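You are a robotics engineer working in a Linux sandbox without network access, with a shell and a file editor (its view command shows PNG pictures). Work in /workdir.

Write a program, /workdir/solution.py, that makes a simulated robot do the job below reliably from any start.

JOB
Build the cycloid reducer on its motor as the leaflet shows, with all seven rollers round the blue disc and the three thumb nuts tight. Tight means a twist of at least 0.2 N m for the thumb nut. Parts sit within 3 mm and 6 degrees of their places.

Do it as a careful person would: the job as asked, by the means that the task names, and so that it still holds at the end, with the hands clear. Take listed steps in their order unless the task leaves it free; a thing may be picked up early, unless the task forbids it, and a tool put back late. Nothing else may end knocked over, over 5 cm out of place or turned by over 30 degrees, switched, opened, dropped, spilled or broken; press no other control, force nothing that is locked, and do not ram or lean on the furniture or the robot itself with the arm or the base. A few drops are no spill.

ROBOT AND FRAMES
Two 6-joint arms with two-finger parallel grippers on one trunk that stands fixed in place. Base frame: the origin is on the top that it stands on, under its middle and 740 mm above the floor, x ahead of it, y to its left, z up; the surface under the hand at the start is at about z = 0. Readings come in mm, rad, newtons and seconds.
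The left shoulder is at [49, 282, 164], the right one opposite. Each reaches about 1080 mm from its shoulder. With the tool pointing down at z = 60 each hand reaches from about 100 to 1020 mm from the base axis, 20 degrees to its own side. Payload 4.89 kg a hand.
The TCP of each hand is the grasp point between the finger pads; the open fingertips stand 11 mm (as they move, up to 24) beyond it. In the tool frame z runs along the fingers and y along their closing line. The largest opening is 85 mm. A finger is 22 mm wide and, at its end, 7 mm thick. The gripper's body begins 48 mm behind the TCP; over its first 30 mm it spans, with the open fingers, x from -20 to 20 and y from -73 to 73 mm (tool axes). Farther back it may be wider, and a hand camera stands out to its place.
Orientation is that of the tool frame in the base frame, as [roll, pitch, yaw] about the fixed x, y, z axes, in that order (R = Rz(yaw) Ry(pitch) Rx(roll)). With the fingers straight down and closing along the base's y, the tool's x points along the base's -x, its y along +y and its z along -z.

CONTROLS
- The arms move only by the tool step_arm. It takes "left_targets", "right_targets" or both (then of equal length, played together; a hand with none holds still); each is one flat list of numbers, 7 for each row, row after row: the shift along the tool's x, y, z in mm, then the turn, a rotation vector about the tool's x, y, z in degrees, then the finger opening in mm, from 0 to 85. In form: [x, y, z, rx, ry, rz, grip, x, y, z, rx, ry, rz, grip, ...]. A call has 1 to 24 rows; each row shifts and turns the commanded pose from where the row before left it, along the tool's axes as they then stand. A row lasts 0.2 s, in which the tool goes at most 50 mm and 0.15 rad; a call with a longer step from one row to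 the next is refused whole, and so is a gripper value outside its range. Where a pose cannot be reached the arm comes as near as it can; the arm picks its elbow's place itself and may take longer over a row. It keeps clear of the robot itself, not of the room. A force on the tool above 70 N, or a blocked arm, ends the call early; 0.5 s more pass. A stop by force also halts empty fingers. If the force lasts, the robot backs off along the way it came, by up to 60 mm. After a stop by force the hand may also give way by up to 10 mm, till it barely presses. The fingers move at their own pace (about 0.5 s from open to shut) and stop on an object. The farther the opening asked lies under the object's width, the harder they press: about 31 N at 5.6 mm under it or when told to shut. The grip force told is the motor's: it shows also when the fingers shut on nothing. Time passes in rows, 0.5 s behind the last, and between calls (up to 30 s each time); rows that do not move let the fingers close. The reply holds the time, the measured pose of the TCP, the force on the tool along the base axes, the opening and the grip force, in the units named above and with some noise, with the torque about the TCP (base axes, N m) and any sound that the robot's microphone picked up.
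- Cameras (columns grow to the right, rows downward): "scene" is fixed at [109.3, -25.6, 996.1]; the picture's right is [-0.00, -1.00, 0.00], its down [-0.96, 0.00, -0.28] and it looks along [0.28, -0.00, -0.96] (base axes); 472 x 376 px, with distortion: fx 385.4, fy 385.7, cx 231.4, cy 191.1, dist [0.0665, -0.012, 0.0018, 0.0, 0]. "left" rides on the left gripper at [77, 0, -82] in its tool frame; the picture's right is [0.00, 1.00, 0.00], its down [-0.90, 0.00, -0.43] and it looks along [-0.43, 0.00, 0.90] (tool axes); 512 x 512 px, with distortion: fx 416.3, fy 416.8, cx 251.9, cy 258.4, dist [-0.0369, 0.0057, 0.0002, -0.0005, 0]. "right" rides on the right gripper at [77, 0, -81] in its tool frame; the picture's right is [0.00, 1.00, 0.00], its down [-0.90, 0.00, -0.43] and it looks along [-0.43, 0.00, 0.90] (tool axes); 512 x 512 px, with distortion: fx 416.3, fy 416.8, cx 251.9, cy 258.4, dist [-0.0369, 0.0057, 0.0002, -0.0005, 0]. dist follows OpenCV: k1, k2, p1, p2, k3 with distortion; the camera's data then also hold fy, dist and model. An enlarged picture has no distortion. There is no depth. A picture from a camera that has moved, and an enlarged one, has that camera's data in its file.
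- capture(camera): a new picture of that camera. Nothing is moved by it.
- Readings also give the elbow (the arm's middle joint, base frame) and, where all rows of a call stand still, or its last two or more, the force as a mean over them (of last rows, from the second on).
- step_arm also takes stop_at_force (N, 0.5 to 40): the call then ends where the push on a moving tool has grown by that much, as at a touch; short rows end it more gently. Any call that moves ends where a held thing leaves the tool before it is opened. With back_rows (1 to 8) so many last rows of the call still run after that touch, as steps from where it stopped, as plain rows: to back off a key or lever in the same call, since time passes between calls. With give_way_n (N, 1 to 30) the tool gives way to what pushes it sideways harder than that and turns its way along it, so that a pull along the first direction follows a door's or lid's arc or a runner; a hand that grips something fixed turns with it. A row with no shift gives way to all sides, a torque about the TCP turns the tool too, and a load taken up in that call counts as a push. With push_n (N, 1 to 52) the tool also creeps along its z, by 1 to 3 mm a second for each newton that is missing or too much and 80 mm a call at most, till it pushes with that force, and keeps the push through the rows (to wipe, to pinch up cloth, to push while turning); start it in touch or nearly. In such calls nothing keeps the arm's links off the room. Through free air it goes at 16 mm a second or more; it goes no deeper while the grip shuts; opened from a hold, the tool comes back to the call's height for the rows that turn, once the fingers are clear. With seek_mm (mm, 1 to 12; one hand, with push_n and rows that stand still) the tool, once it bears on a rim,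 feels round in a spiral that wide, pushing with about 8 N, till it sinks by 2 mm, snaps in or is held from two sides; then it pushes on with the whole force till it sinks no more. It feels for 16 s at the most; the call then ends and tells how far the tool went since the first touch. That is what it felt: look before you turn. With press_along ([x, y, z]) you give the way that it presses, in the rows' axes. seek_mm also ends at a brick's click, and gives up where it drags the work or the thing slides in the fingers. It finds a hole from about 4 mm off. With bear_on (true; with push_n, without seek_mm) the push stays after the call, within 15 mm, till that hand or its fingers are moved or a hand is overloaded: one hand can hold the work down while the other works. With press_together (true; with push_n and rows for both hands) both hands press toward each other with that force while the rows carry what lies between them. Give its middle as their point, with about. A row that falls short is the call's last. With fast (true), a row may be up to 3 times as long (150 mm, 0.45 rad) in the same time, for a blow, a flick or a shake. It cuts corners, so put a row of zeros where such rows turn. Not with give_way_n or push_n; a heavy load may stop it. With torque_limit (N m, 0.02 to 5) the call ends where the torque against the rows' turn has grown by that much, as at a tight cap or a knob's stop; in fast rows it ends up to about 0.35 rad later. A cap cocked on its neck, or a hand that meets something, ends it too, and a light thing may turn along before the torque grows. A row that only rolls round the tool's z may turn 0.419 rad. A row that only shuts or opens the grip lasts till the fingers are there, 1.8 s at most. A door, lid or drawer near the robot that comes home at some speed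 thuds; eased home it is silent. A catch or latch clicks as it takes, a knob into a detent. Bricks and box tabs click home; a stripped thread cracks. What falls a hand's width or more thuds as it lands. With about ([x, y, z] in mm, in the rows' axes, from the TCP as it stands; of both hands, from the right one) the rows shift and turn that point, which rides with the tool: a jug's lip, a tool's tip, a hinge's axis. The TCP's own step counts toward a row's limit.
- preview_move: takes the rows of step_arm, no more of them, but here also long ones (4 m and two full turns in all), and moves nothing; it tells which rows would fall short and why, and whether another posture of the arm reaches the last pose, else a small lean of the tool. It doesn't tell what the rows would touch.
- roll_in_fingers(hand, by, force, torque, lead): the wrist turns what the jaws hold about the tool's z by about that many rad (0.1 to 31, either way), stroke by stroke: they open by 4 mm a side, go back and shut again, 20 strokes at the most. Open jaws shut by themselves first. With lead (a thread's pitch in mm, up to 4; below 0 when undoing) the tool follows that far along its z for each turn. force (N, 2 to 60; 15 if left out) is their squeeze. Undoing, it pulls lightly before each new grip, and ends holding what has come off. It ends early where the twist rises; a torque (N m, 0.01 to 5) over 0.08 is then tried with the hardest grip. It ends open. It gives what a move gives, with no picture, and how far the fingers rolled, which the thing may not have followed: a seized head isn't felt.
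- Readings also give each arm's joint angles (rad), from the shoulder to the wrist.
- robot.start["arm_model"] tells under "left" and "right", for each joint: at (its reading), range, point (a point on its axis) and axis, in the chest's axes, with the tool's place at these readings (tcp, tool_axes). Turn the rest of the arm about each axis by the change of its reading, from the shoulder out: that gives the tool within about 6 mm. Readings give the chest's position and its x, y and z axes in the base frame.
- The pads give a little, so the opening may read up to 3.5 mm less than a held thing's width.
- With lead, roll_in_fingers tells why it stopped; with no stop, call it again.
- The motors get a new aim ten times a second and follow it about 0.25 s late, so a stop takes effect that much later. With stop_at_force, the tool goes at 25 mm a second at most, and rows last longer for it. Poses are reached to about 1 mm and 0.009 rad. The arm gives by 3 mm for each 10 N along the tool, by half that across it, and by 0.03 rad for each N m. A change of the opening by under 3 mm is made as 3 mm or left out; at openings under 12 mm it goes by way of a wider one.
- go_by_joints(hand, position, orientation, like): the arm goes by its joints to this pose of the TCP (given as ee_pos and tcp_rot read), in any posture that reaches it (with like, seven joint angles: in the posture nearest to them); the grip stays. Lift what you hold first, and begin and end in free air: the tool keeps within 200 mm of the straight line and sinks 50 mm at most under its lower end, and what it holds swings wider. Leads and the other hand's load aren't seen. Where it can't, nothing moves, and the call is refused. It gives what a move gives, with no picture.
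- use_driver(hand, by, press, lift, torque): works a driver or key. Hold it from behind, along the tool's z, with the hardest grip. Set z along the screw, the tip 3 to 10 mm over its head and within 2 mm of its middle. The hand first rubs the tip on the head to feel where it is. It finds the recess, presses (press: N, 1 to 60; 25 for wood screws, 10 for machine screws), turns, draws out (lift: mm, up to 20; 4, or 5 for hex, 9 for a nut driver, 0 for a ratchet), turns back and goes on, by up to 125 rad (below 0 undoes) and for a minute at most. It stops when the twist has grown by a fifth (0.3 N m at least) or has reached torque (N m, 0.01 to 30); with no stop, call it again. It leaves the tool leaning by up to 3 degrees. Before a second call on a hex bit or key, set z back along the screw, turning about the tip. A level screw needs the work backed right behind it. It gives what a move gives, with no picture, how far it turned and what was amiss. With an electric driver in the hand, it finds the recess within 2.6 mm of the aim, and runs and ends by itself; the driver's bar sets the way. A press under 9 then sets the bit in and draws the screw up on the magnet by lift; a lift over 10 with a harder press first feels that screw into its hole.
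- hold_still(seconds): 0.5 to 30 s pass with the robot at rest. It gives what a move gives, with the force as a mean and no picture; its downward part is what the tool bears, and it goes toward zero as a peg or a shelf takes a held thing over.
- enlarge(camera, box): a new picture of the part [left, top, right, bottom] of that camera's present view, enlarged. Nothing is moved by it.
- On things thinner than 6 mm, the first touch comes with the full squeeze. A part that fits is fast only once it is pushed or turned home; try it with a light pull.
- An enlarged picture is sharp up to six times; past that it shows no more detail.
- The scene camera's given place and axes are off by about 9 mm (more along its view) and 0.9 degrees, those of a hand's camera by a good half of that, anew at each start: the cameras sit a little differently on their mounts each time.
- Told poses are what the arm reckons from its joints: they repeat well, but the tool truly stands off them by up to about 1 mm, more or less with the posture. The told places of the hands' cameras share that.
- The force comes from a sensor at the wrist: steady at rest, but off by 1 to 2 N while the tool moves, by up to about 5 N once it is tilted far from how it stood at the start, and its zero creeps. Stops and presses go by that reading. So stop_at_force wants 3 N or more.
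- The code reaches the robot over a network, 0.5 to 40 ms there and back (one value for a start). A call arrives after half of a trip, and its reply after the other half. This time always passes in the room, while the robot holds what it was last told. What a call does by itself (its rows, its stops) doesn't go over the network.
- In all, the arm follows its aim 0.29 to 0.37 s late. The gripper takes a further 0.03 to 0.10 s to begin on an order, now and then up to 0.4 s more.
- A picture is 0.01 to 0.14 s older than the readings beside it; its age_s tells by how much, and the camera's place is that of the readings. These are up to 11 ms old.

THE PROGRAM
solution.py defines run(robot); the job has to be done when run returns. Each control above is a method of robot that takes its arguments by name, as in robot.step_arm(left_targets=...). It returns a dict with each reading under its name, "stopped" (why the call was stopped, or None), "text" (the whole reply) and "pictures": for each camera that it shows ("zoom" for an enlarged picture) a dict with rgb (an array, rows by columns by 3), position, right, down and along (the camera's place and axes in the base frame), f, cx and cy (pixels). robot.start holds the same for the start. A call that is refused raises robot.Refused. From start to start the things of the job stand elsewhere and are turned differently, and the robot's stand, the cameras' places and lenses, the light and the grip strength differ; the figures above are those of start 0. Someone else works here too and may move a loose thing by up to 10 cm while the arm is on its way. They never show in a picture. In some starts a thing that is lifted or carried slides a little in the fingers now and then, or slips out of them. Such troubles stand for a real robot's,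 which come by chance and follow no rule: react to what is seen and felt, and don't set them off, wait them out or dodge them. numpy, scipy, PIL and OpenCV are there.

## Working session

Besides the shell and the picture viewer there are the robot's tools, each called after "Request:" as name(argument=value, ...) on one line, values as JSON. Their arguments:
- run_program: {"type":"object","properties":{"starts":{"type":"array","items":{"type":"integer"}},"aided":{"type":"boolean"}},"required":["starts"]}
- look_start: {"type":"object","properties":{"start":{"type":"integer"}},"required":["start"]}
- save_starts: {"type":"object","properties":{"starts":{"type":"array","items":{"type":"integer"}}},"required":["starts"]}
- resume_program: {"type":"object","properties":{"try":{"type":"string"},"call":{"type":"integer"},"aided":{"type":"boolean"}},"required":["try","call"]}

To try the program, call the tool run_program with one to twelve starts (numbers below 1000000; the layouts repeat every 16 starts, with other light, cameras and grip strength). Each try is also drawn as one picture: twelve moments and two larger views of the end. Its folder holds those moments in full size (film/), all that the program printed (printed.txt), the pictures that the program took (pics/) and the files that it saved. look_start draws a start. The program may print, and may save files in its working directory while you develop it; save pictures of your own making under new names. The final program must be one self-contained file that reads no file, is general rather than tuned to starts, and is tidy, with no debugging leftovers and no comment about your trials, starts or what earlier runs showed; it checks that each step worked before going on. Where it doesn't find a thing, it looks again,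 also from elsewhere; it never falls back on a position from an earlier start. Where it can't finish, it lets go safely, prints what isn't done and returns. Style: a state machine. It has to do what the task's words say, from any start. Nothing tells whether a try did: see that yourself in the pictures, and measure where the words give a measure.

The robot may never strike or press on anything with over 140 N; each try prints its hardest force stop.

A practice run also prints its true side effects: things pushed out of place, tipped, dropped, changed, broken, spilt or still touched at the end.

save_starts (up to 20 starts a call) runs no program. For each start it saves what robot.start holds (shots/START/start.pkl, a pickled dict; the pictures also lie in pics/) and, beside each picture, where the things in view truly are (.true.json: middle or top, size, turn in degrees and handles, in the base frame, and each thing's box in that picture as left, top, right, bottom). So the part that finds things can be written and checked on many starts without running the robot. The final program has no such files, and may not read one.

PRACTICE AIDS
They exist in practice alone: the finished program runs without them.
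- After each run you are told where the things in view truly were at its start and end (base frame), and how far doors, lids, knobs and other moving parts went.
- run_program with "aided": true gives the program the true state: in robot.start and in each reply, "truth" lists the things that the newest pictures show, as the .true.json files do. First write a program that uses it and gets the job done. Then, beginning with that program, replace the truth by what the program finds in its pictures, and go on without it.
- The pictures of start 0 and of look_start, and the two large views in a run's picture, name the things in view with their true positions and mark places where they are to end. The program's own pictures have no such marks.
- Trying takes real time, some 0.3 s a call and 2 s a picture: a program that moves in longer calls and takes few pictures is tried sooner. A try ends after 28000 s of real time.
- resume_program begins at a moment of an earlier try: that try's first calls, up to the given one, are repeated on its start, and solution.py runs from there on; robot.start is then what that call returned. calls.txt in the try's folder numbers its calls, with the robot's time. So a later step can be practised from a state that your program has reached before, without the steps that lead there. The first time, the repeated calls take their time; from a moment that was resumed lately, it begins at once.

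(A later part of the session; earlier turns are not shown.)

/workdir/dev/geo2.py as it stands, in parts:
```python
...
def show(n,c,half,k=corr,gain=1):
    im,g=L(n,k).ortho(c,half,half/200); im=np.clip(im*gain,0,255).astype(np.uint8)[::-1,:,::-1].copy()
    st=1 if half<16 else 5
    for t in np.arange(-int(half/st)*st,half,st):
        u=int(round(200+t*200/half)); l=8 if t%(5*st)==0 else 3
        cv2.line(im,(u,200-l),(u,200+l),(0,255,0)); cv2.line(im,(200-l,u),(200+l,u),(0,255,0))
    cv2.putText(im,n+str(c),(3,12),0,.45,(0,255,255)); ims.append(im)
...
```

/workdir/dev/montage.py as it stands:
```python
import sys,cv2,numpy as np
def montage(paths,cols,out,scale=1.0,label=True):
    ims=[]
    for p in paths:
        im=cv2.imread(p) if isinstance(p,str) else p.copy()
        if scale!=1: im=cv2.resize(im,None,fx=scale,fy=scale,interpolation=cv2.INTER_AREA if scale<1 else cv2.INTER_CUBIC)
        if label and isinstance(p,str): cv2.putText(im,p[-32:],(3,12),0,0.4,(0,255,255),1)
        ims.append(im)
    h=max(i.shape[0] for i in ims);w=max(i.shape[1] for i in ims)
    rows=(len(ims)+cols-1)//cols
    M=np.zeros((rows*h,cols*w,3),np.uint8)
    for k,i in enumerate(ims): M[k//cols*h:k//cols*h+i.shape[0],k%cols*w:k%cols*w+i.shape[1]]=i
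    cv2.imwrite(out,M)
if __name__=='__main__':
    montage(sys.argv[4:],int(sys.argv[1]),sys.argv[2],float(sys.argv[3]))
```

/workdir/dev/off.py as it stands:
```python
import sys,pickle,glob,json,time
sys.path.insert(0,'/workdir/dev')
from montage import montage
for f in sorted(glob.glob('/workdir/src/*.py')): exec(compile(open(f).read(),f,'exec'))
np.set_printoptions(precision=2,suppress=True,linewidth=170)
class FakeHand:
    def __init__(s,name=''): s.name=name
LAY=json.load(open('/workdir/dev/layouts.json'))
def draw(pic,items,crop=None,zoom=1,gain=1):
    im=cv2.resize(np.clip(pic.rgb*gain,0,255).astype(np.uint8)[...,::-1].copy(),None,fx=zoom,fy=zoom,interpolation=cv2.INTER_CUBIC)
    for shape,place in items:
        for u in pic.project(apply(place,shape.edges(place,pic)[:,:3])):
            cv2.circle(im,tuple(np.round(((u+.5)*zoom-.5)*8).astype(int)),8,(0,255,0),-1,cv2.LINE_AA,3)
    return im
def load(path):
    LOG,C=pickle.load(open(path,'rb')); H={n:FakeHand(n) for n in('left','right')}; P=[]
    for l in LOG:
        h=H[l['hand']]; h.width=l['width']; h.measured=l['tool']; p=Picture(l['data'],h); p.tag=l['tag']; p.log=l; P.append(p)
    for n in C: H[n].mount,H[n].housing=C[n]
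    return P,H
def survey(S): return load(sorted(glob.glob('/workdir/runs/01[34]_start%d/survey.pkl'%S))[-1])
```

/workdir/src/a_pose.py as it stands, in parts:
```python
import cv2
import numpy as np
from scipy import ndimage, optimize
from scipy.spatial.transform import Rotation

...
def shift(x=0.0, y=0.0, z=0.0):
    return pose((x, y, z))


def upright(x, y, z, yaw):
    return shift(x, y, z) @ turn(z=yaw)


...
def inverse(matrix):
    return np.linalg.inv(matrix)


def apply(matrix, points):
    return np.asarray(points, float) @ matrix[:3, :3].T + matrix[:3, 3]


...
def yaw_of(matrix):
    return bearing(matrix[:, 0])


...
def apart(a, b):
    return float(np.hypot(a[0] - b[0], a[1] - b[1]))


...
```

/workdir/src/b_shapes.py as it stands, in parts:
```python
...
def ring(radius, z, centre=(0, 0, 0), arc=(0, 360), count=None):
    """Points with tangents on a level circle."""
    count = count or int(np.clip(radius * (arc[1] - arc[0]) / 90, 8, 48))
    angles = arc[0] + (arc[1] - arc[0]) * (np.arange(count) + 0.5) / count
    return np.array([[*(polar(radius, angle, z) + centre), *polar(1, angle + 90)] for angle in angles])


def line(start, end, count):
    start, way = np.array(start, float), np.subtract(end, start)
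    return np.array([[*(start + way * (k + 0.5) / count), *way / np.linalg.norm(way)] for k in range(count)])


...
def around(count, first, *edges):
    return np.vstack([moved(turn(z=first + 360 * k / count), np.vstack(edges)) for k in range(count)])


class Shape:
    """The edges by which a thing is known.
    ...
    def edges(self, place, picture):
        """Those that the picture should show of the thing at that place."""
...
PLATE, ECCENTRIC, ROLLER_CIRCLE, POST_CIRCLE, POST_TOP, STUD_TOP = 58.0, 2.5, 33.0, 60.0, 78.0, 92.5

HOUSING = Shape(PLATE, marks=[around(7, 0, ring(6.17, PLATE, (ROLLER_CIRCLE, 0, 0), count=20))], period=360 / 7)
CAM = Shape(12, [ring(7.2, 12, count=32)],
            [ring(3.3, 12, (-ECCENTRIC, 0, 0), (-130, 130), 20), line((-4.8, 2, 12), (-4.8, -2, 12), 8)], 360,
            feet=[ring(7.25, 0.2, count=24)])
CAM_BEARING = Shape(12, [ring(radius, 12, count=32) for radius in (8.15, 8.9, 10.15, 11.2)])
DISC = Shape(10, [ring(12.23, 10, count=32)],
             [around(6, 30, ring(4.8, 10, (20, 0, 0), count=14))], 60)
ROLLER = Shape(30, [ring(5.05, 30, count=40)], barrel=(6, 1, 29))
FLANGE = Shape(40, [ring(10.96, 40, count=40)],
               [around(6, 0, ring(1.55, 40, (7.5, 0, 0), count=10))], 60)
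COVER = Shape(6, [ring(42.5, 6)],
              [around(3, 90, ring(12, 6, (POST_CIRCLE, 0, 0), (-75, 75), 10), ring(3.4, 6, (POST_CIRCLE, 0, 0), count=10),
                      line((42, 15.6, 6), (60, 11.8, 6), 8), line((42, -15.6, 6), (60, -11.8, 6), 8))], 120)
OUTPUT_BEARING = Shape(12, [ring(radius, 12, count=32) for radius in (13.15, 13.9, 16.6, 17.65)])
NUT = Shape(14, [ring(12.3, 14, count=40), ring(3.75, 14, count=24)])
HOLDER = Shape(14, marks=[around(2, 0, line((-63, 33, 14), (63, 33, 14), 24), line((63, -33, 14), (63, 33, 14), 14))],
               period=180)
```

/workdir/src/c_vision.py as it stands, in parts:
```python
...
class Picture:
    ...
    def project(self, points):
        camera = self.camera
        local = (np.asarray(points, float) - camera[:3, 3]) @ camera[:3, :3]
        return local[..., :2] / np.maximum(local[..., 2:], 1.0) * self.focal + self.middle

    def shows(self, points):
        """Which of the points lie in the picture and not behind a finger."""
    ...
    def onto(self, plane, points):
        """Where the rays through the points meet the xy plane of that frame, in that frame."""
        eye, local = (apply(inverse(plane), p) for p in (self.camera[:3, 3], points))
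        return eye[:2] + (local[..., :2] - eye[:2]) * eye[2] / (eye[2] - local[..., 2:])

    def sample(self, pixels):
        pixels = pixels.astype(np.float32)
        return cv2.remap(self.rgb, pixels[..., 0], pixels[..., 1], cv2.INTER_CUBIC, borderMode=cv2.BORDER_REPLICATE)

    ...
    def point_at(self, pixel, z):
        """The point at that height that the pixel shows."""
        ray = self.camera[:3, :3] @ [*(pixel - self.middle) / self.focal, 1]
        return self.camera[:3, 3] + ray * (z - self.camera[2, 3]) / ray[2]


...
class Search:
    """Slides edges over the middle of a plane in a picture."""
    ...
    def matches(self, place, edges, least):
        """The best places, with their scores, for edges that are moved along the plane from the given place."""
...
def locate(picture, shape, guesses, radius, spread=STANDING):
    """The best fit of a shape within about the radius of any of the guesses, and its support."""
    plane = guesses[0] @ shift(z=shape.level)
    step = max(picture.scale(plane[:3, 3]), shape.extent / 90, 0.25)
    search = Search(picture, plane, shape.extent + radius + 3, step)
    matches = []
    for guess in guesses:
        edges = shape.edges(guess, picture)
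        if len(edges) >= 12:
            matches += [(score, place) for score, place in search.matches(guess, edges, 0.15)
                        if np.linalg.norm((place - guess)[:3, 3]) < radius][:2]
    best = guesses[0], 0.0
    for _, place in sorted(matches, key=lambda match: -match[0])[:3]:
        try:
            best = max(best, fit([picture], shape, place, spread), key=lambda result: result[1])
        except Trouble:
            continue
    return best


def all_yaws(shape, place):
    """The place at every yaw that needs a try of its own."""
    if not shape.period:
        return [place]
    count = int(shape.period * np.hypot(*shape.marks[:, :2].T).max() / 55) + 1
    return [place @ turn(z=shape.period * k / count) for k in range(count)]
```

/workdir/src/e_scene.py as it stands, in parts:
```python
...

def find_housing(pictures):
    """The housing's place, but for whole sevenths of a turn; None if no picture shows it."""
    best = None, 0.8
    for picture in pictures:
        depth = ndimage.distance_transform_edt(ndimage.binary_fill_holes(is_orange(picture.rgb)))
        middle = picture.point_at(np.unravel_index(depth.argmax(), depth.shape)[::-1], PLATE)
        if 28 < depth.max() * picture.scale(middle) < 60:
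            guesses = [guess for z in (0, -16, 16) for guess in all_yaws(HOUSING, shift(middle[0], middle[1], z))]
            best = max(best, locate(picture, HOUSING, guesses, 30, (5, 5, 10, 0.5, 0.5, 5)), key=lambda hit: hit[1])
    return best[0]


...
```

View /workdir/dev/m1.png

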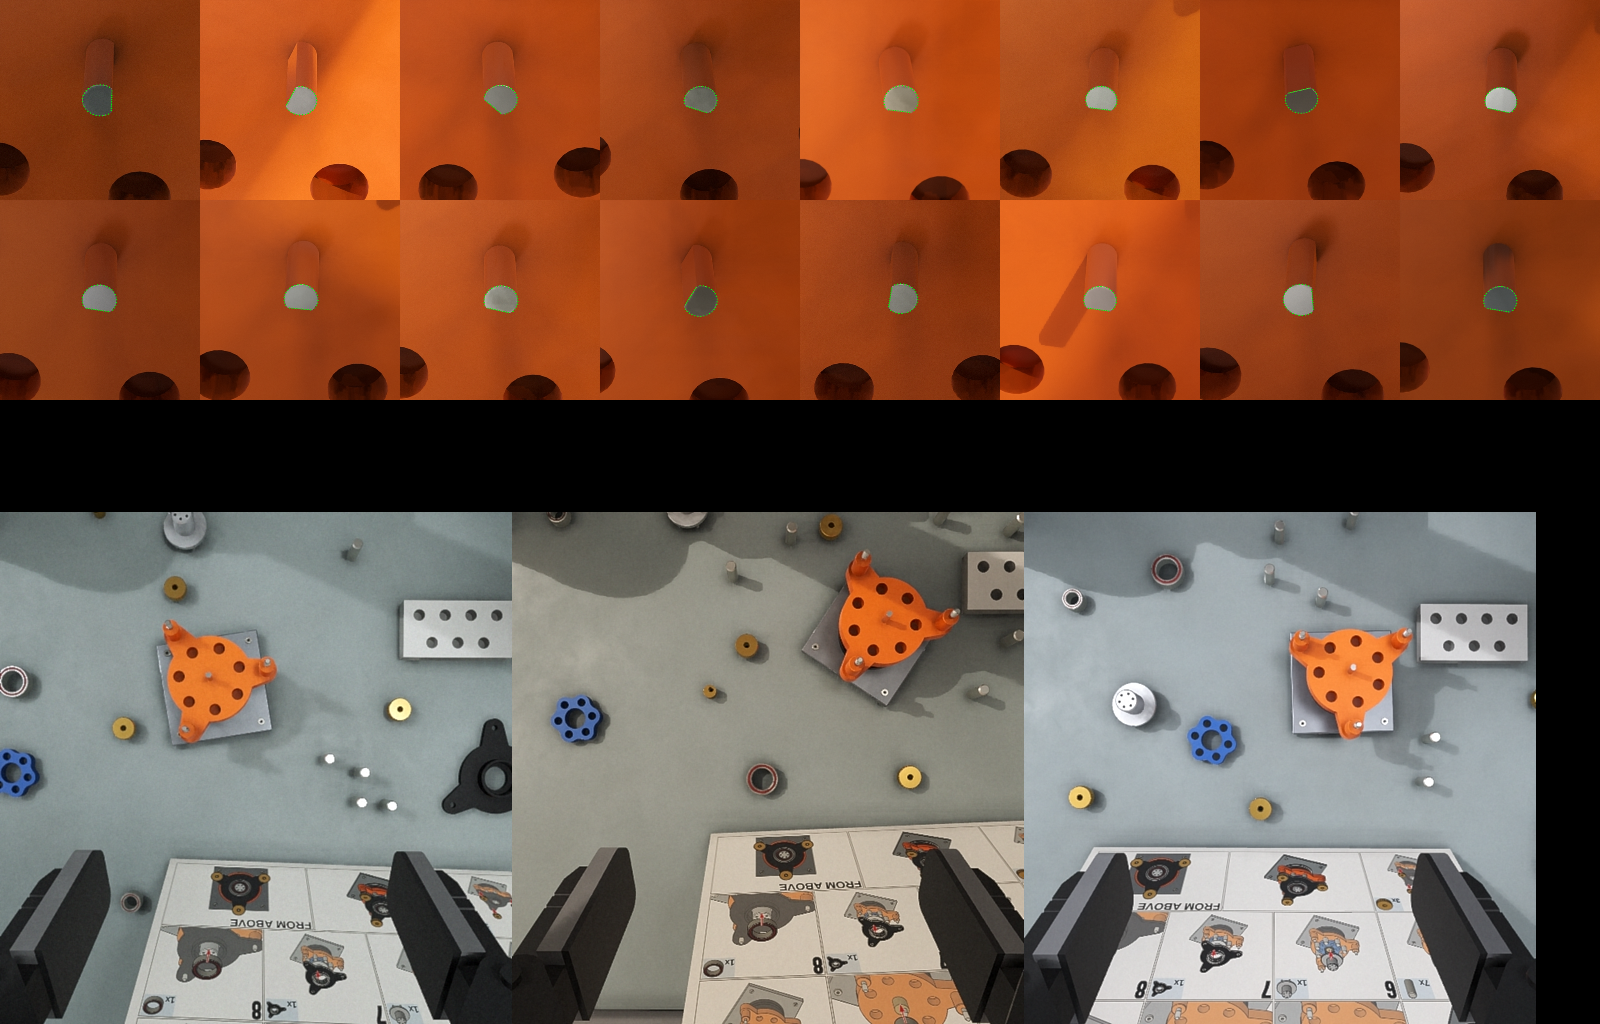

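```bash
cd /workdir && cat > dev/t.py <<'EOF'
exec(open('dev/off.py').read())
def contrast(pictures, places, edges, gap):
    """How much lighter the pictures are inside the edges than outside, for each of the places."""
    places = np.array(places)
    inward = np.cross((0, 0, 1), edges[:, 3:]); inward/=np.linalg.norm(inward,axis=1,keepdims=True)
    sides = [np.einsum("kij,nj->kni", places[:, :3, :3], edges[:, :3] + way * inward) + places[:, None, :3, 3] for way in (gap, -gap)]
    total = np.zeros(len(places))
    for picture in pictures:
        inside, outside = (picture.sample(picture.project(side))[..., 0] + 12 for side in sides)
        total += (np.tanh(8 * np.log(np.maximum(inside,1) / np.maximum(outside,1))) * picture.shows(sides[1]) * picture.shows(sides[0])).sum(1)
    return total/len(edges)
for S in (2,3,4,5,9,10,11,12,14):
    P,H=survey(S); T=LAY[str(S)]; W=[p for p in P if p.tag=='survey'][::5]; t=time.time()
    L=[o for o in T if 'leaflet' in o['name']][0]
    pl=[upright(x,0,0,a) for x in range(380,680,2) for a in np.arange(-20,20.1,.5)]
    c=contrast(W,pl,line((0,250,3),(0,-250,3),50),3); f=pl[c.argmax()]; c1=c.max()
    best=[]
    for ang in (50,52,54,55,56,58,60,63):
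        top=120/np.tan(np.radians(ang))
        E=np.vstack([line((top,210,120),(0,210,3),20),line((0,-210,3),(top,-210,120),20)])
        pl=[f@shift(y=y) for y in range(-300,300,1)]
        c=contrast(W,pl,E,1.5); best.append((round(c.max(),2),ang,pl[c.argmax()][:2,3].round().tolist()))
    print(S,L['centre'],L['yaw'],f[:2,3],yaw_of(f).round(1),round(c1,2),max(best),[b[0] for b in best],round(time.time()-t,1))
EOF
python3 dev/t.py | sed 's/np.float64//g'
```

```text
2 [563.0, 104.0, 133.0] -88.0 [468.   0.] 2.0 1.87 ((1.22), 58, [465.0, 100.0]) [(0.91), (1.02), (1.16), (1.17), (1.18), (1.22), (1.21), (1.19)] 1.9
3 [618.0, 38.0, 133.0] -92.0 [520.   0.] -2.0 1.35 ((1.0), 58, [521.0, 39.0]) [(0.45), (0.64), (0.81), (0.92), (0.96), (1.0), (0.99), (0.88)] 1.8
4 [612.0, -16.0, 133.0] -91.0 [516.   0.] -0.5 1.42 ((0.9), 60, [516.0, -15.0]) [(0.34), (0.38), (0.52), (0.63), (0.74), (0.84), (0.9), (0.85)] 1.8
5 [605.0, -76.0, 133.0] -90.0 [508.   0.] 0.0 1.34 ((0.86), 60, [508.0, -76.0]) [(0.52), (0.62), (0.73), (0.78), (0.79), (0.85), (0.86), (0.82)] 1.9
9 [598.0, 34.0, 133.0] -87.0 [502.   0.] 3.0 1.52 ((1.07), 60, [500.0, 29.0]) [(0.36), (0.39), (0.59), (0.68), (0.8), (1.03), (1.07), (0.82)] 1.9
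10 [597.0, 30.0, 133.0] -90.0 [500.   0.] 0.0 1.46 ((1.12), 60, [500.0, 29.0]) [(0.35), (0.46), (0.62), (0.72), (0.81), (0.98), (1.12), (0.96)] 1.6
11 [615.0, -12.0, 133.0] -87.0 [518.   0.] 2.5 1.4 ((1.38), 60, [519.0, -16.0]) [(0.39), (0.37), (0.55), (0.55), (0.54), (0.69), (1.38), (1.15)] 1.7
12 [580.0, -61.0, 133.0] -89.0 [482.   0.] 1.5 1.38 ((0.93), 63, [484.0, -64.0]) [(0.46), (0.49), (0.62), (0.72), (0.83), (0.89), (0.93), (0.93)] 1.8
14 [598.0, 64.0, 133.0] -89.0 [504.   0.] 0.5 1.52 ((1.09), 60, [503.0, 63.0]) [(0.67), (0.81), (0.98), (1.02), (1.08), (1.09), (1.09), (1.05)] 1.6
```

```bash
cd /workdir && python3 - <<'EOF'
s=open('src/a_pose.py').read()
s=s.replace("import cv2\nimport numpy as np\nfrom scipy import ndimage, optimize\n","from dataclasses import dataclass\nfrom typing import Callable\n\nimport cv2\nimport numpy as np\nfrom scipy import ndimage\n")
open('src/a_pose.py','w').write(s)
s=open('src/b_shapes.py').read()
i=s.index('HOUSING = Shape')
s=s[:i]+'''HOUSING = Shape(PLATE, marks=[around(7, 0, ring(6.17, PLATE, (ROLLER_CIRCLE, 0, 0), count=20))], period=360 / 7)
SHAFT = Shape(76, marks=[ring(3, 76, arc=(-125, 125), count=24), line((-1.92, 2.1, 76), (-1.92, -2.1, 76), 10)],
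              period=360)


def hue(colour):
    """How red and how blue a colour is, each against its green."""
    colour = np.moveaxis(colour, -1, 0)
    return np.array([colour[0] - colour[1], colour[2] - colour[1]]) / (colour.sum(0) + 1)


def is_orange(colour):
    red, blue = hue(colour)
    return (red > 0.08) & (blue < -0.1)


def is_brass(colour, beside):
    red, blue = hue(colour)
    return -0.03 < red < 0.2 and blue < (-0.01 if colour.max() > 235 else -0.05)


def is_red(colour, beside):
    red, blue = hue(colour)
    return red > 0.02 and blue > -0.09


def is_blue(colour, beside):
    return hue(colour)[1] > 0.07


def is_steel(colour, beside):
    return np.abs(hue(colour)).max() < 0.07 and colour.sum() > 0.9 * beside.sum()


def is_black(colour, beside):
    return np.abs(hue(colour)).max() < 0.08 and colour.sum() < 0.7 * beside.sum()


@dataclass(eq=False)
class Kind:
    name: str
    count: int
    shape: Shape
    looks: Callable     # tests the colour of its top against the colour beside it
    swatch: float       # the radius at which the top has that colour
    radius: float       # of the room that it takes
    height: float
    width: float        # between the fingers
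    hold: float         # the fingertips' height over its foot
    sides: float = 15   # the angle between the ways to grip it


CAM = Kind("eccentric cam", 1, Shape(
    12, [ring(7.2, 12, count=32)],
    [ring(3.3, 12, (-ECCENTRIC, 0, 0), (-130, 130), 20), line((-4.8, 2, 12), (-4.8, -2, 12), 8)], 360,
    feet=[ring(7.25, 0.2, count=24)]), is_brass, 6.2, 7.25, 12, 14.5, 2.5)
CAM_BEARING = Kind("cam bearing", 1, Shape(
    12, [ring(radius, 12, count=32) for radius in (8.15, 8.9, 10.15, 11.2)]), is_red, 9.5, 12, 12, 24, 2.5)
DISC = Kind("blue disc", 1, Shape(
    10, [ring(12.23, 10, count=32)], [around(6, 30, ring(4.8, 10, (20, 0, 0), count=14))], 60),
    is_blue, 13.7, 29, 10, 52.4, 2.5, 60)
ROLLER = Kind("roller", 7, Shape(30, [ring(5.05, 30, count=40)], barrel=(6, 1, 29)), is_steel, 3, 6, 30, 12, 21.5)
FLANGE = Kind("output flange", 1, Shape(
    40, [ring(10.96, 40, count=40)], [around(6, 0, ring(1.55, 40, (7.5, 0, 0), count=10))], 60),
    is_steel, 4, 25, 40, 24.2, 22)
COVER = Kind("cover", 1, Shape(
    6, [ring(42.5, 6)],
    [around(3, 90, ring(12, 6, (POST_CIRCLE, 0, 0), (-75, 75), 10), ring(3.4, 6, (POST_CIRCLE, 0, 0), count=10),
            line((42, 15.6, 6), (60, 11.8, 6), 8), line((42, -15.6, 6), (60, -11.8, 6), 8))], 120),
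    is_black, 34, 43, 16, 45, 8)
OUTPUT_BEARING = Kind("output bearing", 1, Shape(
    12, [ring(radius, 12, count=32) for radius in (13.15, 13.9, 16.6, 17.65)]), is_red, 15.2, 18.5, 12, 37, 6)
NUT = Kind("thumb nut", 3, Shape(14, [ring(12.3, 14, count=40), ring(3.75, 14, count=24)]), is_brass, 8, 13, 14, 26, 5)

LARGEST_FIRST = COVER, DISC, FLANGE, OUTPUT_BEARING, NUT, CAM_BEARING, CAM, ROLLER


@dataclass(eq=False)
class Part:
    kind: Kind
    place: np.ndarray
'''
open('src/b_shapes.py','w').write(s)
s=open('src/e_scene.py').read()
i=s.index('def hue'); j=s.index('def find_housing')
s=s[:i]+s[j:]
s+='''

LEAFLET_HALF, LEAFLET_DEPTH, LEAFLET_HEIGHT, LEAFLET_SLOPE = 210.0, 193.0, 265.0, np.tan(np.radians(60))


def find_leaflet(pictures):
    """The middle of the leaflet's lower edge, with x pointing to its back; None if it does not show."""
    def lightest(places, edges):
        places, inward = np.array(places), np.cross((0, 0, 2.5), edges[:, 3:])
        sides = [np.einsum("kij,nj->kni", places[:, :3, :3], edges[:, :3] + way) + places[:, None, :3, 3]
                 for way in (inward, -inward)]
        steps = 0
        for picture in pictures:
            inside, outside = (np.log(np.abs(picture.sample(picture.project(side))[..., 0]) + 12) for side in sides)
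            steps += np.mean(np.tanh(8 * (inside - outside)) * picture.shows(sides[0]), axis=1)
        return places[np.argmax(steps)], np.max(steps)

    front, score = lightest([upright(x, 0, 0, yaw) for x in range(380, 700, 2) for yaw in np.arange(-20, 20.1, 0.5)],
                            line((0, 250, 3), (0, -250, 3), 50))
    back = 120 / LEAFLET_SLOPE
    sides = np.vstack([line((back, LEAFLET_HALF, 120), (0, LEAFLET_HALF, 3), 20),
                       line((0, -LEAFLET_HALF, 3), (back, -LEAFLET_HALF, 120), 20)])
    return lightest([front @ shift(y=y) for y in range(-350, 351)], sides)[0] if score > 0.5 else None


def looks_right(picture, kind, place):
    top, beside = (picture.colour(apply(place, ring(radius, kind.shape.level)[:, :3]))
                   for radius in (kind.swatch, kind.radius + 4))
    return kind.looks(top, beside)


def sightings(pictures, kinds):
    """For each kind the places, best first, where the pictures may show one standing."""
    found = {kind: [] for kind in kinds}
    for picture in pictures:
        middle = picture.point_at(picture.size / 2, 0)
        scale = picture.scale(middle)
        search = Search(picture, shift(*middle), 0.55 * scale * picture.size.max(), scale)
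        for kind in kinds:
            if scale < kind.radius / 6:
                found[kind] += [(score, place, picture)
                                for score, place in search.matches(shift(*middle), kind.shape.circles, 0.35)
                                if looks_right(picture, kind, place)]
    return {kind: [sight[1:] for sight in sorted(sights, key=lambda sight: -sight[0])]
            for kind, sights in found.items()}


def merit(pictures, kind, place):
    """How well the pictures agree on a part at that place."""
    shape, supports = kind.shape, []
    for picture in pictures:
        if picture.scale(place[:3, 3]) < kind.radius / 6 and picture.shows(apply(place, shape.circles[:, :3])).all():
            supports.append(locate(picture, shape, [place], 3.5)[1])
    supports = sorted(supports + [0], reverse=True)[:3]
    return sum(max(0, support - 0.6) for support in supports)


def find_parts(pictures, wanted, is_vacant):
    """Standing parts that the pictures show at vacant places; wanted tells how many of each kind."""
    parts = []
    for kind, sights in sightings(pictures, [kind for kind in LARGEST_FIRST if wanted.get(kind)]).items():
        tried, rated = [], []
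        for place, picture in sights:
            spot = place[:3, 3]
            if (len(tried) < 8 + 3 * kind.count and is_vacant(kind, spot)
                    and all(apart(spot, other) > 4 for other in tried)
                    and all(apart(spot, part.place[:3, 3]) > part.kind.radius + kind.radius - 2 for part in parts)):
                tried.append(spot)
                place, support = locate(picture, kind.shape, all_yaws(kind.shape, place), 2)
                if support > 0.6:
                    rated.append((merit(pictures, kind, place), place))
        taken = []
        for score, place in sorted(rated, key=lambda entry: -entry[0]):
            if score > 0.1 and all(apart(place[:3, 3], other[:3, 3]) > 2 * kind.radius - 1 for other in taken):
                taken.append(place)
        parts += [Part(kind, place) for place in taken[:wanted[kind]]]
    return parts
'''
open('src/e_scene.py','w').write(s)
EOF
cat > dev/t.py <<'EOF'
exec(open('dev/off.py').read())
cv2.setNumThreads(1)
NAME={'eccentric cam':CAM,'cam bearing':CAM_BEARING,'lobed disc':DISC,'steel roller':ROLLER,'output flange':FLANGE,'reducer cover':COVER,'output bearing':OUTPUT_BEARING,'thumb nut':NUT}
om=merit; M=[]
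def merit(p,k,pl):
    m=om(p,k,pl); M.append((k,pl,m)); return m
for S in map(int,sys.argv[1:]):
    P,H=survey(S); T=LAY[str(S)]; W=[p for p in P if p.tag=='survey']; t=time.time(); M.clear()
    L=find_leaflet(W[::5]); h=H['left'].housing
    def vacant(kind,s):
        l=apply(inverse(L),s); q=apply(inverse(h),s)
        return -60<s[0]<700 and abs(s[1])<600 and not(l[0]>-3 and abs(l[1])<213) and np.abs(q[:2]).max()>55
    parts=find_parts(W,{k:k.count for k in LARGEST_FIRST},vacant)
    out=[]
    for o in T:
        if o['name'] in NAME:
            d=min([apart(o['centre'],p.place[:3,3]) for p in parts if p.kind is NAME[o['name']]]+[999])
            if d>(22 if 'cover' in o['name'] else 2.5): out.append(('MISS',o['name'],o['centre'],round(d,1)))
    low=[(k.name,round(m,2)) for k,pl,m in M if m<.45 and any(p.place is pl for p in parts)]
    rej=[(k.name,pl[:2,3].round().tolist(),round(m,2)) for k,pl,m in M if m>.1 and not any(p.place is pl for p in parts)]
    print(S,len(parts),round(time.time()-t,1),out,'low',low,'rej',rej,flush=True)
EOF
export OMP_NUM_THREADS=1; python3 dev/t.py 0 2 4 6 8 10 12 14 > dev/o0.txt & python3 dev/t.py 1 3 5 7 9 11 13 15 > dev/o1.txt; wait; cat dev/o0.txt dev/o1.txt
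```

```text
0 15 18.7 [] low [('cover', 0.4), ('cam bearing', 0.24), ('roller', 0.29), ('roller', 0.14)] rej []
2 15 17.0 [('MISS', 'steel roller', [129.0, -15.0, 15.0], 81.6)] low [('cover', 0.24), ('cam bearing', 0.28), ('roller', 0.4), ('roller', 0.4), ('roller', 0.4), ('roller', 0.31)] rej []
4 14 19.0 [('MISS', 'output bearing', [319.0, -259.0, 6.0], 3.5), ('MISS', 'steel roller', [167.0, 80.0, 15.0], 90.9), ('MISS', 'steel roller', [135.0, -80.0, 15.0], 205.8)] low [('cover', 0.2), ('roller', 0.44), ('roller', 0.11)] rej [('cover', [412.0, 271.0], 0.2), ('output bearing', [319.0, -258.0], 0.79), ('thumb nut', [291.0, -127.0], 0.14), ('thumb nut', [175.0, -254.0], 0.64)]
6 14 19.1 [('MISS', 'steel roller', [11.0, 114.0, 15.0], 132.0), ('MISS', 'steel roller', [237.0, -114.0, 15.0], 90.7)] low [('roller', 0.25)] rej [('eccentric cam', [215.0, 134.0], 0.12)]
8 12 15.8 [('MISS', 'steel roller', [194.0, 21.0, 15.0], 67.4), ('MISS', 'steel roller', [269.0, 370.0, 15.0], 269.5), ('MISS', 'steel roller', [118.0, -28.0, 15.0], 50.4), ('MISS', 'steel roller', [357.0, 148.0, 15.0], 52.7)] low [('cover', 0.19), ('eccentric cam', 0.41), ('roller', 0.29)] rej []
10 16 17.6 [('MISS', 'steel roller', [171.0, 188.0, 15.0], 2.9)] low [('thumb nut', 0.37), ('cam bearing', 0.27), ('roller', 0.4), ('roller', 0.3)] rej [('cover', [409.0, 144.0], 0.67), ('output bearing', [282.0, -145.0], 0.91), ('eccentric cam', [216.0, 186.0], 0.24)]
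12 14 18.5 [('MISS', 'steel roller', [112.0, -12.0, 15.0], 137.1), ('MISS', 'steel roller', [208.0, -4.0, 15.0], 95.0), ('MISS', 'steel roller', [76.0, -161.0, 15.0], 55.9)] low [('cover', 0.33), ('thumb nut', 0.37), ('cam bearing', 0.22), ('roller', 0.2), ('roller', 0.18)] rej []
14 15 19.2 [('MISS', 'steel roller', [229.0, -115.0, 15.0], 2.7), ('MISS', 'steel roller', [285.0, -80.0, 15.0], 65.5)] low [('cover', 0.42), ('roller', 0.24), ('roller', 0.32), ('roller', 0.39)] rej [('cam bearing', [141.0, -207.0], 0.49)]
1 16 16.2 [('MISS', 'eccentric cam', [151.0, -212.0, 6.0], 3.4), ('MISS', 'cam bearing', [299.0, -241.0, 6.0], 2.7)] low [('roller', 0.4), ('roller', 0.38)] rej [('cover', [424.0, 158.0], 0.34), ('cam bearing', [299.0, -242.0], 0.59), ('eccentric cam', [152.0, -212.0], 1.11), ('roller', [335.0, 405.0], 0.14)]
3 15 17.8 [('MISS', 'steel roller', [187.0, 63.0, 15.0], 96.0)] low [('cover', 0.22), ('roller', 0.33)] rej [('eccentric cam', [218.0, 246.0], 0.26)]
5 13 19.4 [('MISS', 'cam bearing', [228.0, -436.0, 6.0], 999), ('MISS', 'output flange', [168.0, -146.0, 20.0], 3.8), ('MISS', 'output bearing', [380.0, -336.0, 6.0], 999), ('MISS', 'steel roller', [123.0, -70.0, 15.0], 82.6)] low [('roller', 0.4)] rej [('cover', [361.0, 106.0], 0.44), ('output flange', [169.0, -146.0], 1.15), ('thumb nut', [425.0, -166.0], 1.0)]
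7 14 18.6 [('MISS', 'eccentric cam', [185.0, -49.0, 6.0], 3.4), ('MISS', 'steel roller', [153.0, -7.0, 15.0], 177.8), ('MISS', 'output bearing', [351.0, -269.0, 6.0], 2.7)] low [('cam bearing', 0.36)] rej [('cover', [394.0, 168.0], 0.55)]
9 13 18.5 [('MISS', 'steel roller', [245.0, -204.0, 15.0], 127.5), ('MISS', 'steel roller', [443.0, -118.0, 15.0], 142.4), ('MISS', 'thumb nut', [84.0, -308.0, 7.0], 246.5)] low [] rej [('cover', [382.0, 213.0], 0.48)]
11 15 17.5 [('MISS', 'steel roller', [86.0, -106.0, 15.0], 177.4)] low [('cam bearing', 0.39), ('roller', 0.3), ('roller', 0.2), ('roller', 0.18)] rej []
13 14 18.0 [('MISS', 'steel roller', [129.0, -3.0, 15.0], 145.1), ('MISS', 'reducer cover', [379.0, 348.0, 8.0], 999)] low [('roller', 0.4), ('roller', 0.31)] rej []
15 11 17.7 [('MISS', 'steel roller', [110.0, -56.0, 15.0], 172.1), ('MISS', 'steel roller', [96.0, 84.0, 15.0], 301.9), ('MISS', 'steel roller', [377.0, -165.0, 15.0], 132.9), ('MISS', 'steel roller', [214.0, -42.0, 15.0], 152.9), ('MISS', 'steel roller', [79.0, -149.0, 15.0], 140.3)] low [('roller', 0.4)] rej []
```

```bash
cd /workdir && cat > dev/t.py <<'EOF'
exec(open('dev/off.py').read())
rows=[]
for S,pts in ((15,[(110,-56),(96,84),(377,-165),(214,-42)]),(8,[(194,21),(269,370),(357,148)]),(12,[(112,-12),(208,-4)]),(9,[(245,-204),(443,-118)])):
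    P,H=survey(S); W=[p for p in P if p.tag=='survey']
    for pt in pts:
        row=[]; c=np.array([*pt,30.])
        for p in W:
            if p.scale(c)<1 and p.shows(c):
                u=p.project(c); im=cv2.getRectSubPix(p.rgb,(60,60),(float(u[0]),float(u[1])))
                im=cv2.resize(im,None,fx=2.4,fy=2.4,interpolation=cv2.INTER_CUBIC).clip(0,255).astype(np.uint8)[...,::-1].copy()
                se=Search(p,shift(*pt,30),14,p.scale(c)); m=se.matches(shift(*pt,0),ROLLER.shape.circles,0.1)
                pl,s=locate(p,ROLLER.shape,[shift(*pt,0)],5)
                cv2.putText(im,'%.2f %.2f %d'%(m[0][0] if m else 0,s,looks_right(p,ROLLER,pl)),(2,12),0,.45,(0,255,255),1)
                row.append(im)
        rows.append((row+[np.zeros((144,144,3),np.uint8)]*5)[:5])
montage([i for r in rows for i in r],10,'dev/m1.png')
EOF
python3 dev/t.py
```

```text
(no output)
```

View /workdir/dev/m1.png

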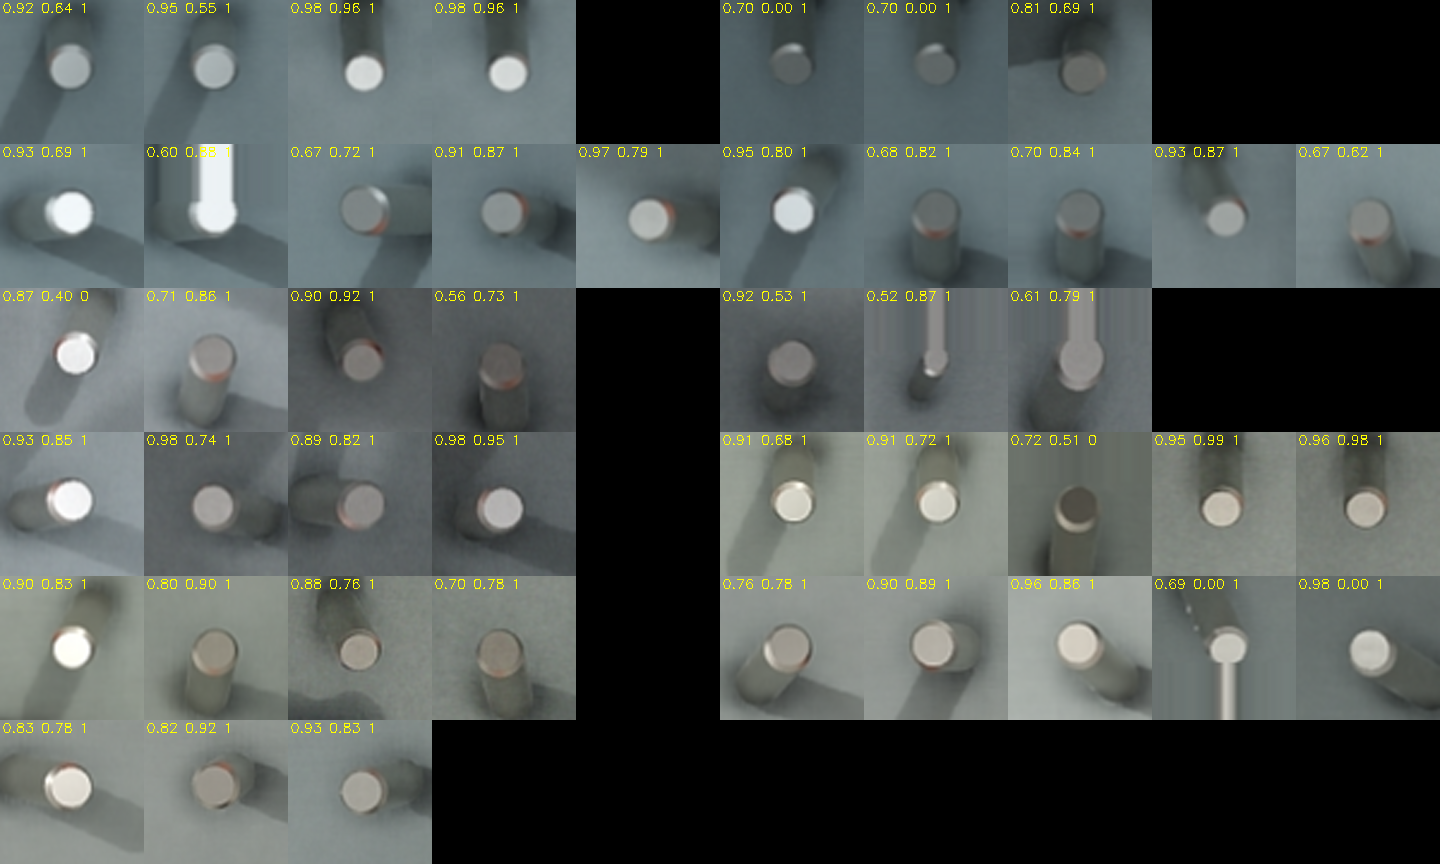

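```bash
cd /workdir && python3 - <<'EOF'
s=open('src/e_scene.py').read()
i=s.index('def sightings')
s=s[:i]+'''@dataclass(eq=False)
class Sighting:
    score: float
    place: np.ndarray
    picture: Picture


def sightings(pictures, kinds):
    """For each kind, where the pictures may show one standing."""
    found = {kind: [] for kind in kinds}
    for picture in pictures:
        middle = picture.point_at(picture.size / 2, 0)
        scale = picture.scale(middle)
        search = Search(picture, shift(*middle), 0.55 * scale * picture.size.max(), scale)
        for kind in kinds:
            if kind.radius / 90 < scale < kind.radius / 6:
                found[kind] += [Sighting(score, place, picture)
                                for score, place in search.matches(shift(*middle), kind.shape.circles, 0.4)
                                if looks_right(picture, kind, place)]
    return found


def agreeing(sights):
    """Groups the sightings by place; groups that show well from several viewpoints come first."""
    groups = []
    for sight in sorted(sights, key=lambda sight: -sight.score):
        near = [group for group in groups if apart(group[0].place[:3, 3], sight.place[:3, 3]) < 6]
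        if near:
            near[0].append(sight)
        else:
            groups.append([sight])

    def merit(group):
        best = {sight.picture.tool.tobytes(): sight.score for sight in reversed(group)}
        return sum((score - 0.3) ** 2 for score in best.values())

    return sorted(groups, key=merit, reverse=True)


def find_parts(pictures, wanted, is_vacant):
    """Standing parts that the pictures show at vacant places; wanted tells how many of each kind."""
    parts = []
    for kind, sights in sightings(pictures, [kind for kind in LARGEST_FIRST if wanted.get(kind)]).items():
        groups = [group for group in agreeing(sights) if is_vacant(kind, group[0].place[:3, 3])]
        for group in groups[:20 + 3 * kind.count]:
            spot = np.mean([sight.place[:3, 3] for sight in group], axis=0)
            if (sum(part.kind is kind for part in parts) == wanted[kind]
                    or any(apart(spot, part.place[:3, 3]) < part.kind.radius + kind.radius - 3 for part in parts)):
                continue
            for sight in group[:3]:
                place, support = locate(sight.picture, kind.shape, all_yaws(kind.shape, sight.place), 3)
                if support > 0.65:
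                    parts.append(Part(kind, upright(*spot, yaw_of(place))))
                    break
    return parts
'''
open('src/e_scene.py','w').write(s)
s=open('src/c_vision.py').read()
s=s.replace('''    search = Search(picture, plane, shape.extent + radius + 3, step)
    matches = []
''','''    extent = np.abs(picture.onto(plane, apply(guesses[0], shape.edges(guesses[0], picture)[:, :3]))).max(initial=0)
    search = Search(picture, plane, max(extent, shape.extent) + radius + 3, step)
    matches = []
''')
open('src/c_vision.py','w').write(s)
s=open('dev/t.py').read()
EOF
cat > dev/t_find.py <<'EOF'
exec(open('dev/off.py').read())
cv2.setNumThreads(1)
NAME={'eccentric cam':CAM,'cam bearing':CAM_BEARING,'lobed disc':DISC,'steel roller':ROLLER,'output flange':FLANGE,'reducer cover':COVER,'output bearing':OUTPUT_BEARING,'thumb nut':NUT}
for S in map(int,sys.argv[1:]):
    P,H=survey(S); T=LAY[str(S)]; W=[p for p in P if p.tag=='survey']; t=time.time()
    L=find_leaflet(W[::5]); h=H['left'].housing
    def vacant(kind,s):
        l=apply(inverse(L),s); q=apply(inverse(h),s)
        return -60<s[0]<700 and abs(s[1])<600 and not(l[0]>-3 and abs(l[1])<213) and np.abs(q[:2]).max()>55
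    parts=find_parts(W,{k:k.count for k in LARGEST_FIRST},vacant)
    out=[]; ds=[]
    for o in T:
        if o['name'] in NAME:
            d=min([apart(o['centre'],p.place[:3,3]) for p in parts if p.kind is NAME[o['name']]]+[999])
            if d>(22 if 'cover' in o['name'] else 4): out.append(('MISS',o['name'],o['centre'],round(d,1)))
            elif 'cover' not in o['name']: ds.append(d)
    ex=[(p.kind.name,p.place[:2,3].round().tolist()) for p in parts if min(apart(o['centre'],p.place[:3,3]) for o in T)>22]
    print(S,len(parts),round(time.time()-t,1),round(max(ds),1),out,'extra',ex,flush=True)
EOF
export OMP_NUM_THREADS=1; python3 dev/t_find.py 0 2 4 6 8 10 12 14 > dev/o0.txt & python3 dev/t_find.py 1 3 5 7 9 11 13 15 > dev/o1.txt; wait; cat dev/o0.txt dev/o1.txt
```

```text
0 16 12.1 2.8 [] extra [('thumb nut', [325.0, 134.0])]
2 16 12.2 2.1 [] extra []
4 15 11.3 1.8 [('MISS', 'output bearing', [319.0, -259.0, 6.0], 999)] extra []
6 16 11.7 1.3 [] extra [('thumb nut', [428.0, -160.0])]
8 15 11.1 1.4 [('MISS', 'steel roller', [269.0, 370.0, 15.0], 239.4)] extra [('thumb nut', [439.0, -50.0])]
10 16 10.7 3.0 [] extra []
12 16 11.8 1.8 [] extra []
14 16 11.3 1.5 [] extra []
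1 16 11.6 2.6 [] extra [('thumb nut', [322.0, 6.0])]
3 16 11.3 1.9 [] extra []
5 16 11.3 2.9 [] extra []
7 16 11.2 1.7 [] extra [('thumb nut', [456.0, -106.0])]
9 15 11.2 1.7 [('MISS', 'thumb nut', [84.0, -308.0, 7.0], 246.3)] extra []
11 16 10.3 1.4 [] extra []
13 16 10.8 1.8 [] extra [('thumb nut', [162.0, 75.0])]
15 16 11.2 1.8 [] extra [('thumb nut', [443.0, -215.0])]
```

```bash
cd /workdir && cat > dev/t.py <<'EOF'
exec(open('dev/off.py').read())
P,H=survey(4); W=[p for p in P if p.tag=='survey']
k=OUTPUT_BEARING; ims=[]
for g in agreeing(sightings(W,[k])[k])[:3]:
    for s in g:
        pl,su=locate(s.picture,k.shape,[s.place],3)
        print(round(s.score,2),s.place[:2,3],pl[:2,3],round(su,2),round(s.picture.scale(s.place[:3,3]),2))
    print()
EOF
python3 dev/t.py
```

```text
0.98 [ 319.35 -257.62] [ 319.06 -257.85] 0.61 0.63
0.98 [ 317.85 -258.34] [ 318.49 -257.73] 0.63 0.63
0.98 [ 318.88 -259.1 ] [ 318.81 -259.21] 0.63 0.6
0.94 [ 318.7  -258.53] [ 318.79 -258.71] 0.89 1.11
0.94 [ 318.69 -258.56] [ 318.64 -257.7 ] 0.85 1.18
0.9 [ 317.95 -258.17] [ 317.72 -257.72] 0.87 1.17
0.53 [ 315.05 -256.1 ] [ 315.14 -258.53] 0.62 0.64
0.52 [ 316.93 -252.34] [ 316.39 -253.17] 0.44 0.64
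0.42 [ 320.35 -253.64] [ 319.74 -254.18] 0.44 1.2

0.82 [410.21 273.  ] [409.61 273.06] 0.5 0.64
0.81 [412.07 269.53] [411.36 269.4 ] 0.39 0.64
0.76 [406.68 270.68] [408.32 271.09] 0.45 0.6
0.75 [411.45 276.73] [411.45 276.73] 0.0 0.64
0.73 [414.56 273.26] [414.34 273.67] 0.34 0.64
0.45 [408.12 273.54] [409.12 273.09] 0.62 0.64
0.42 [409.69 269.18] [410.77 269.53] 0.5 0.64
0.41 [406.55 269.8 ] [406.55 269.8 ] 0.0 0.64
0.41 [407.8  272.94] [407.96 273.99] 0.48 0.64

0.9 [ 180.02 -255.12] [ 178.41 -254.84] 0.49 1.18
```

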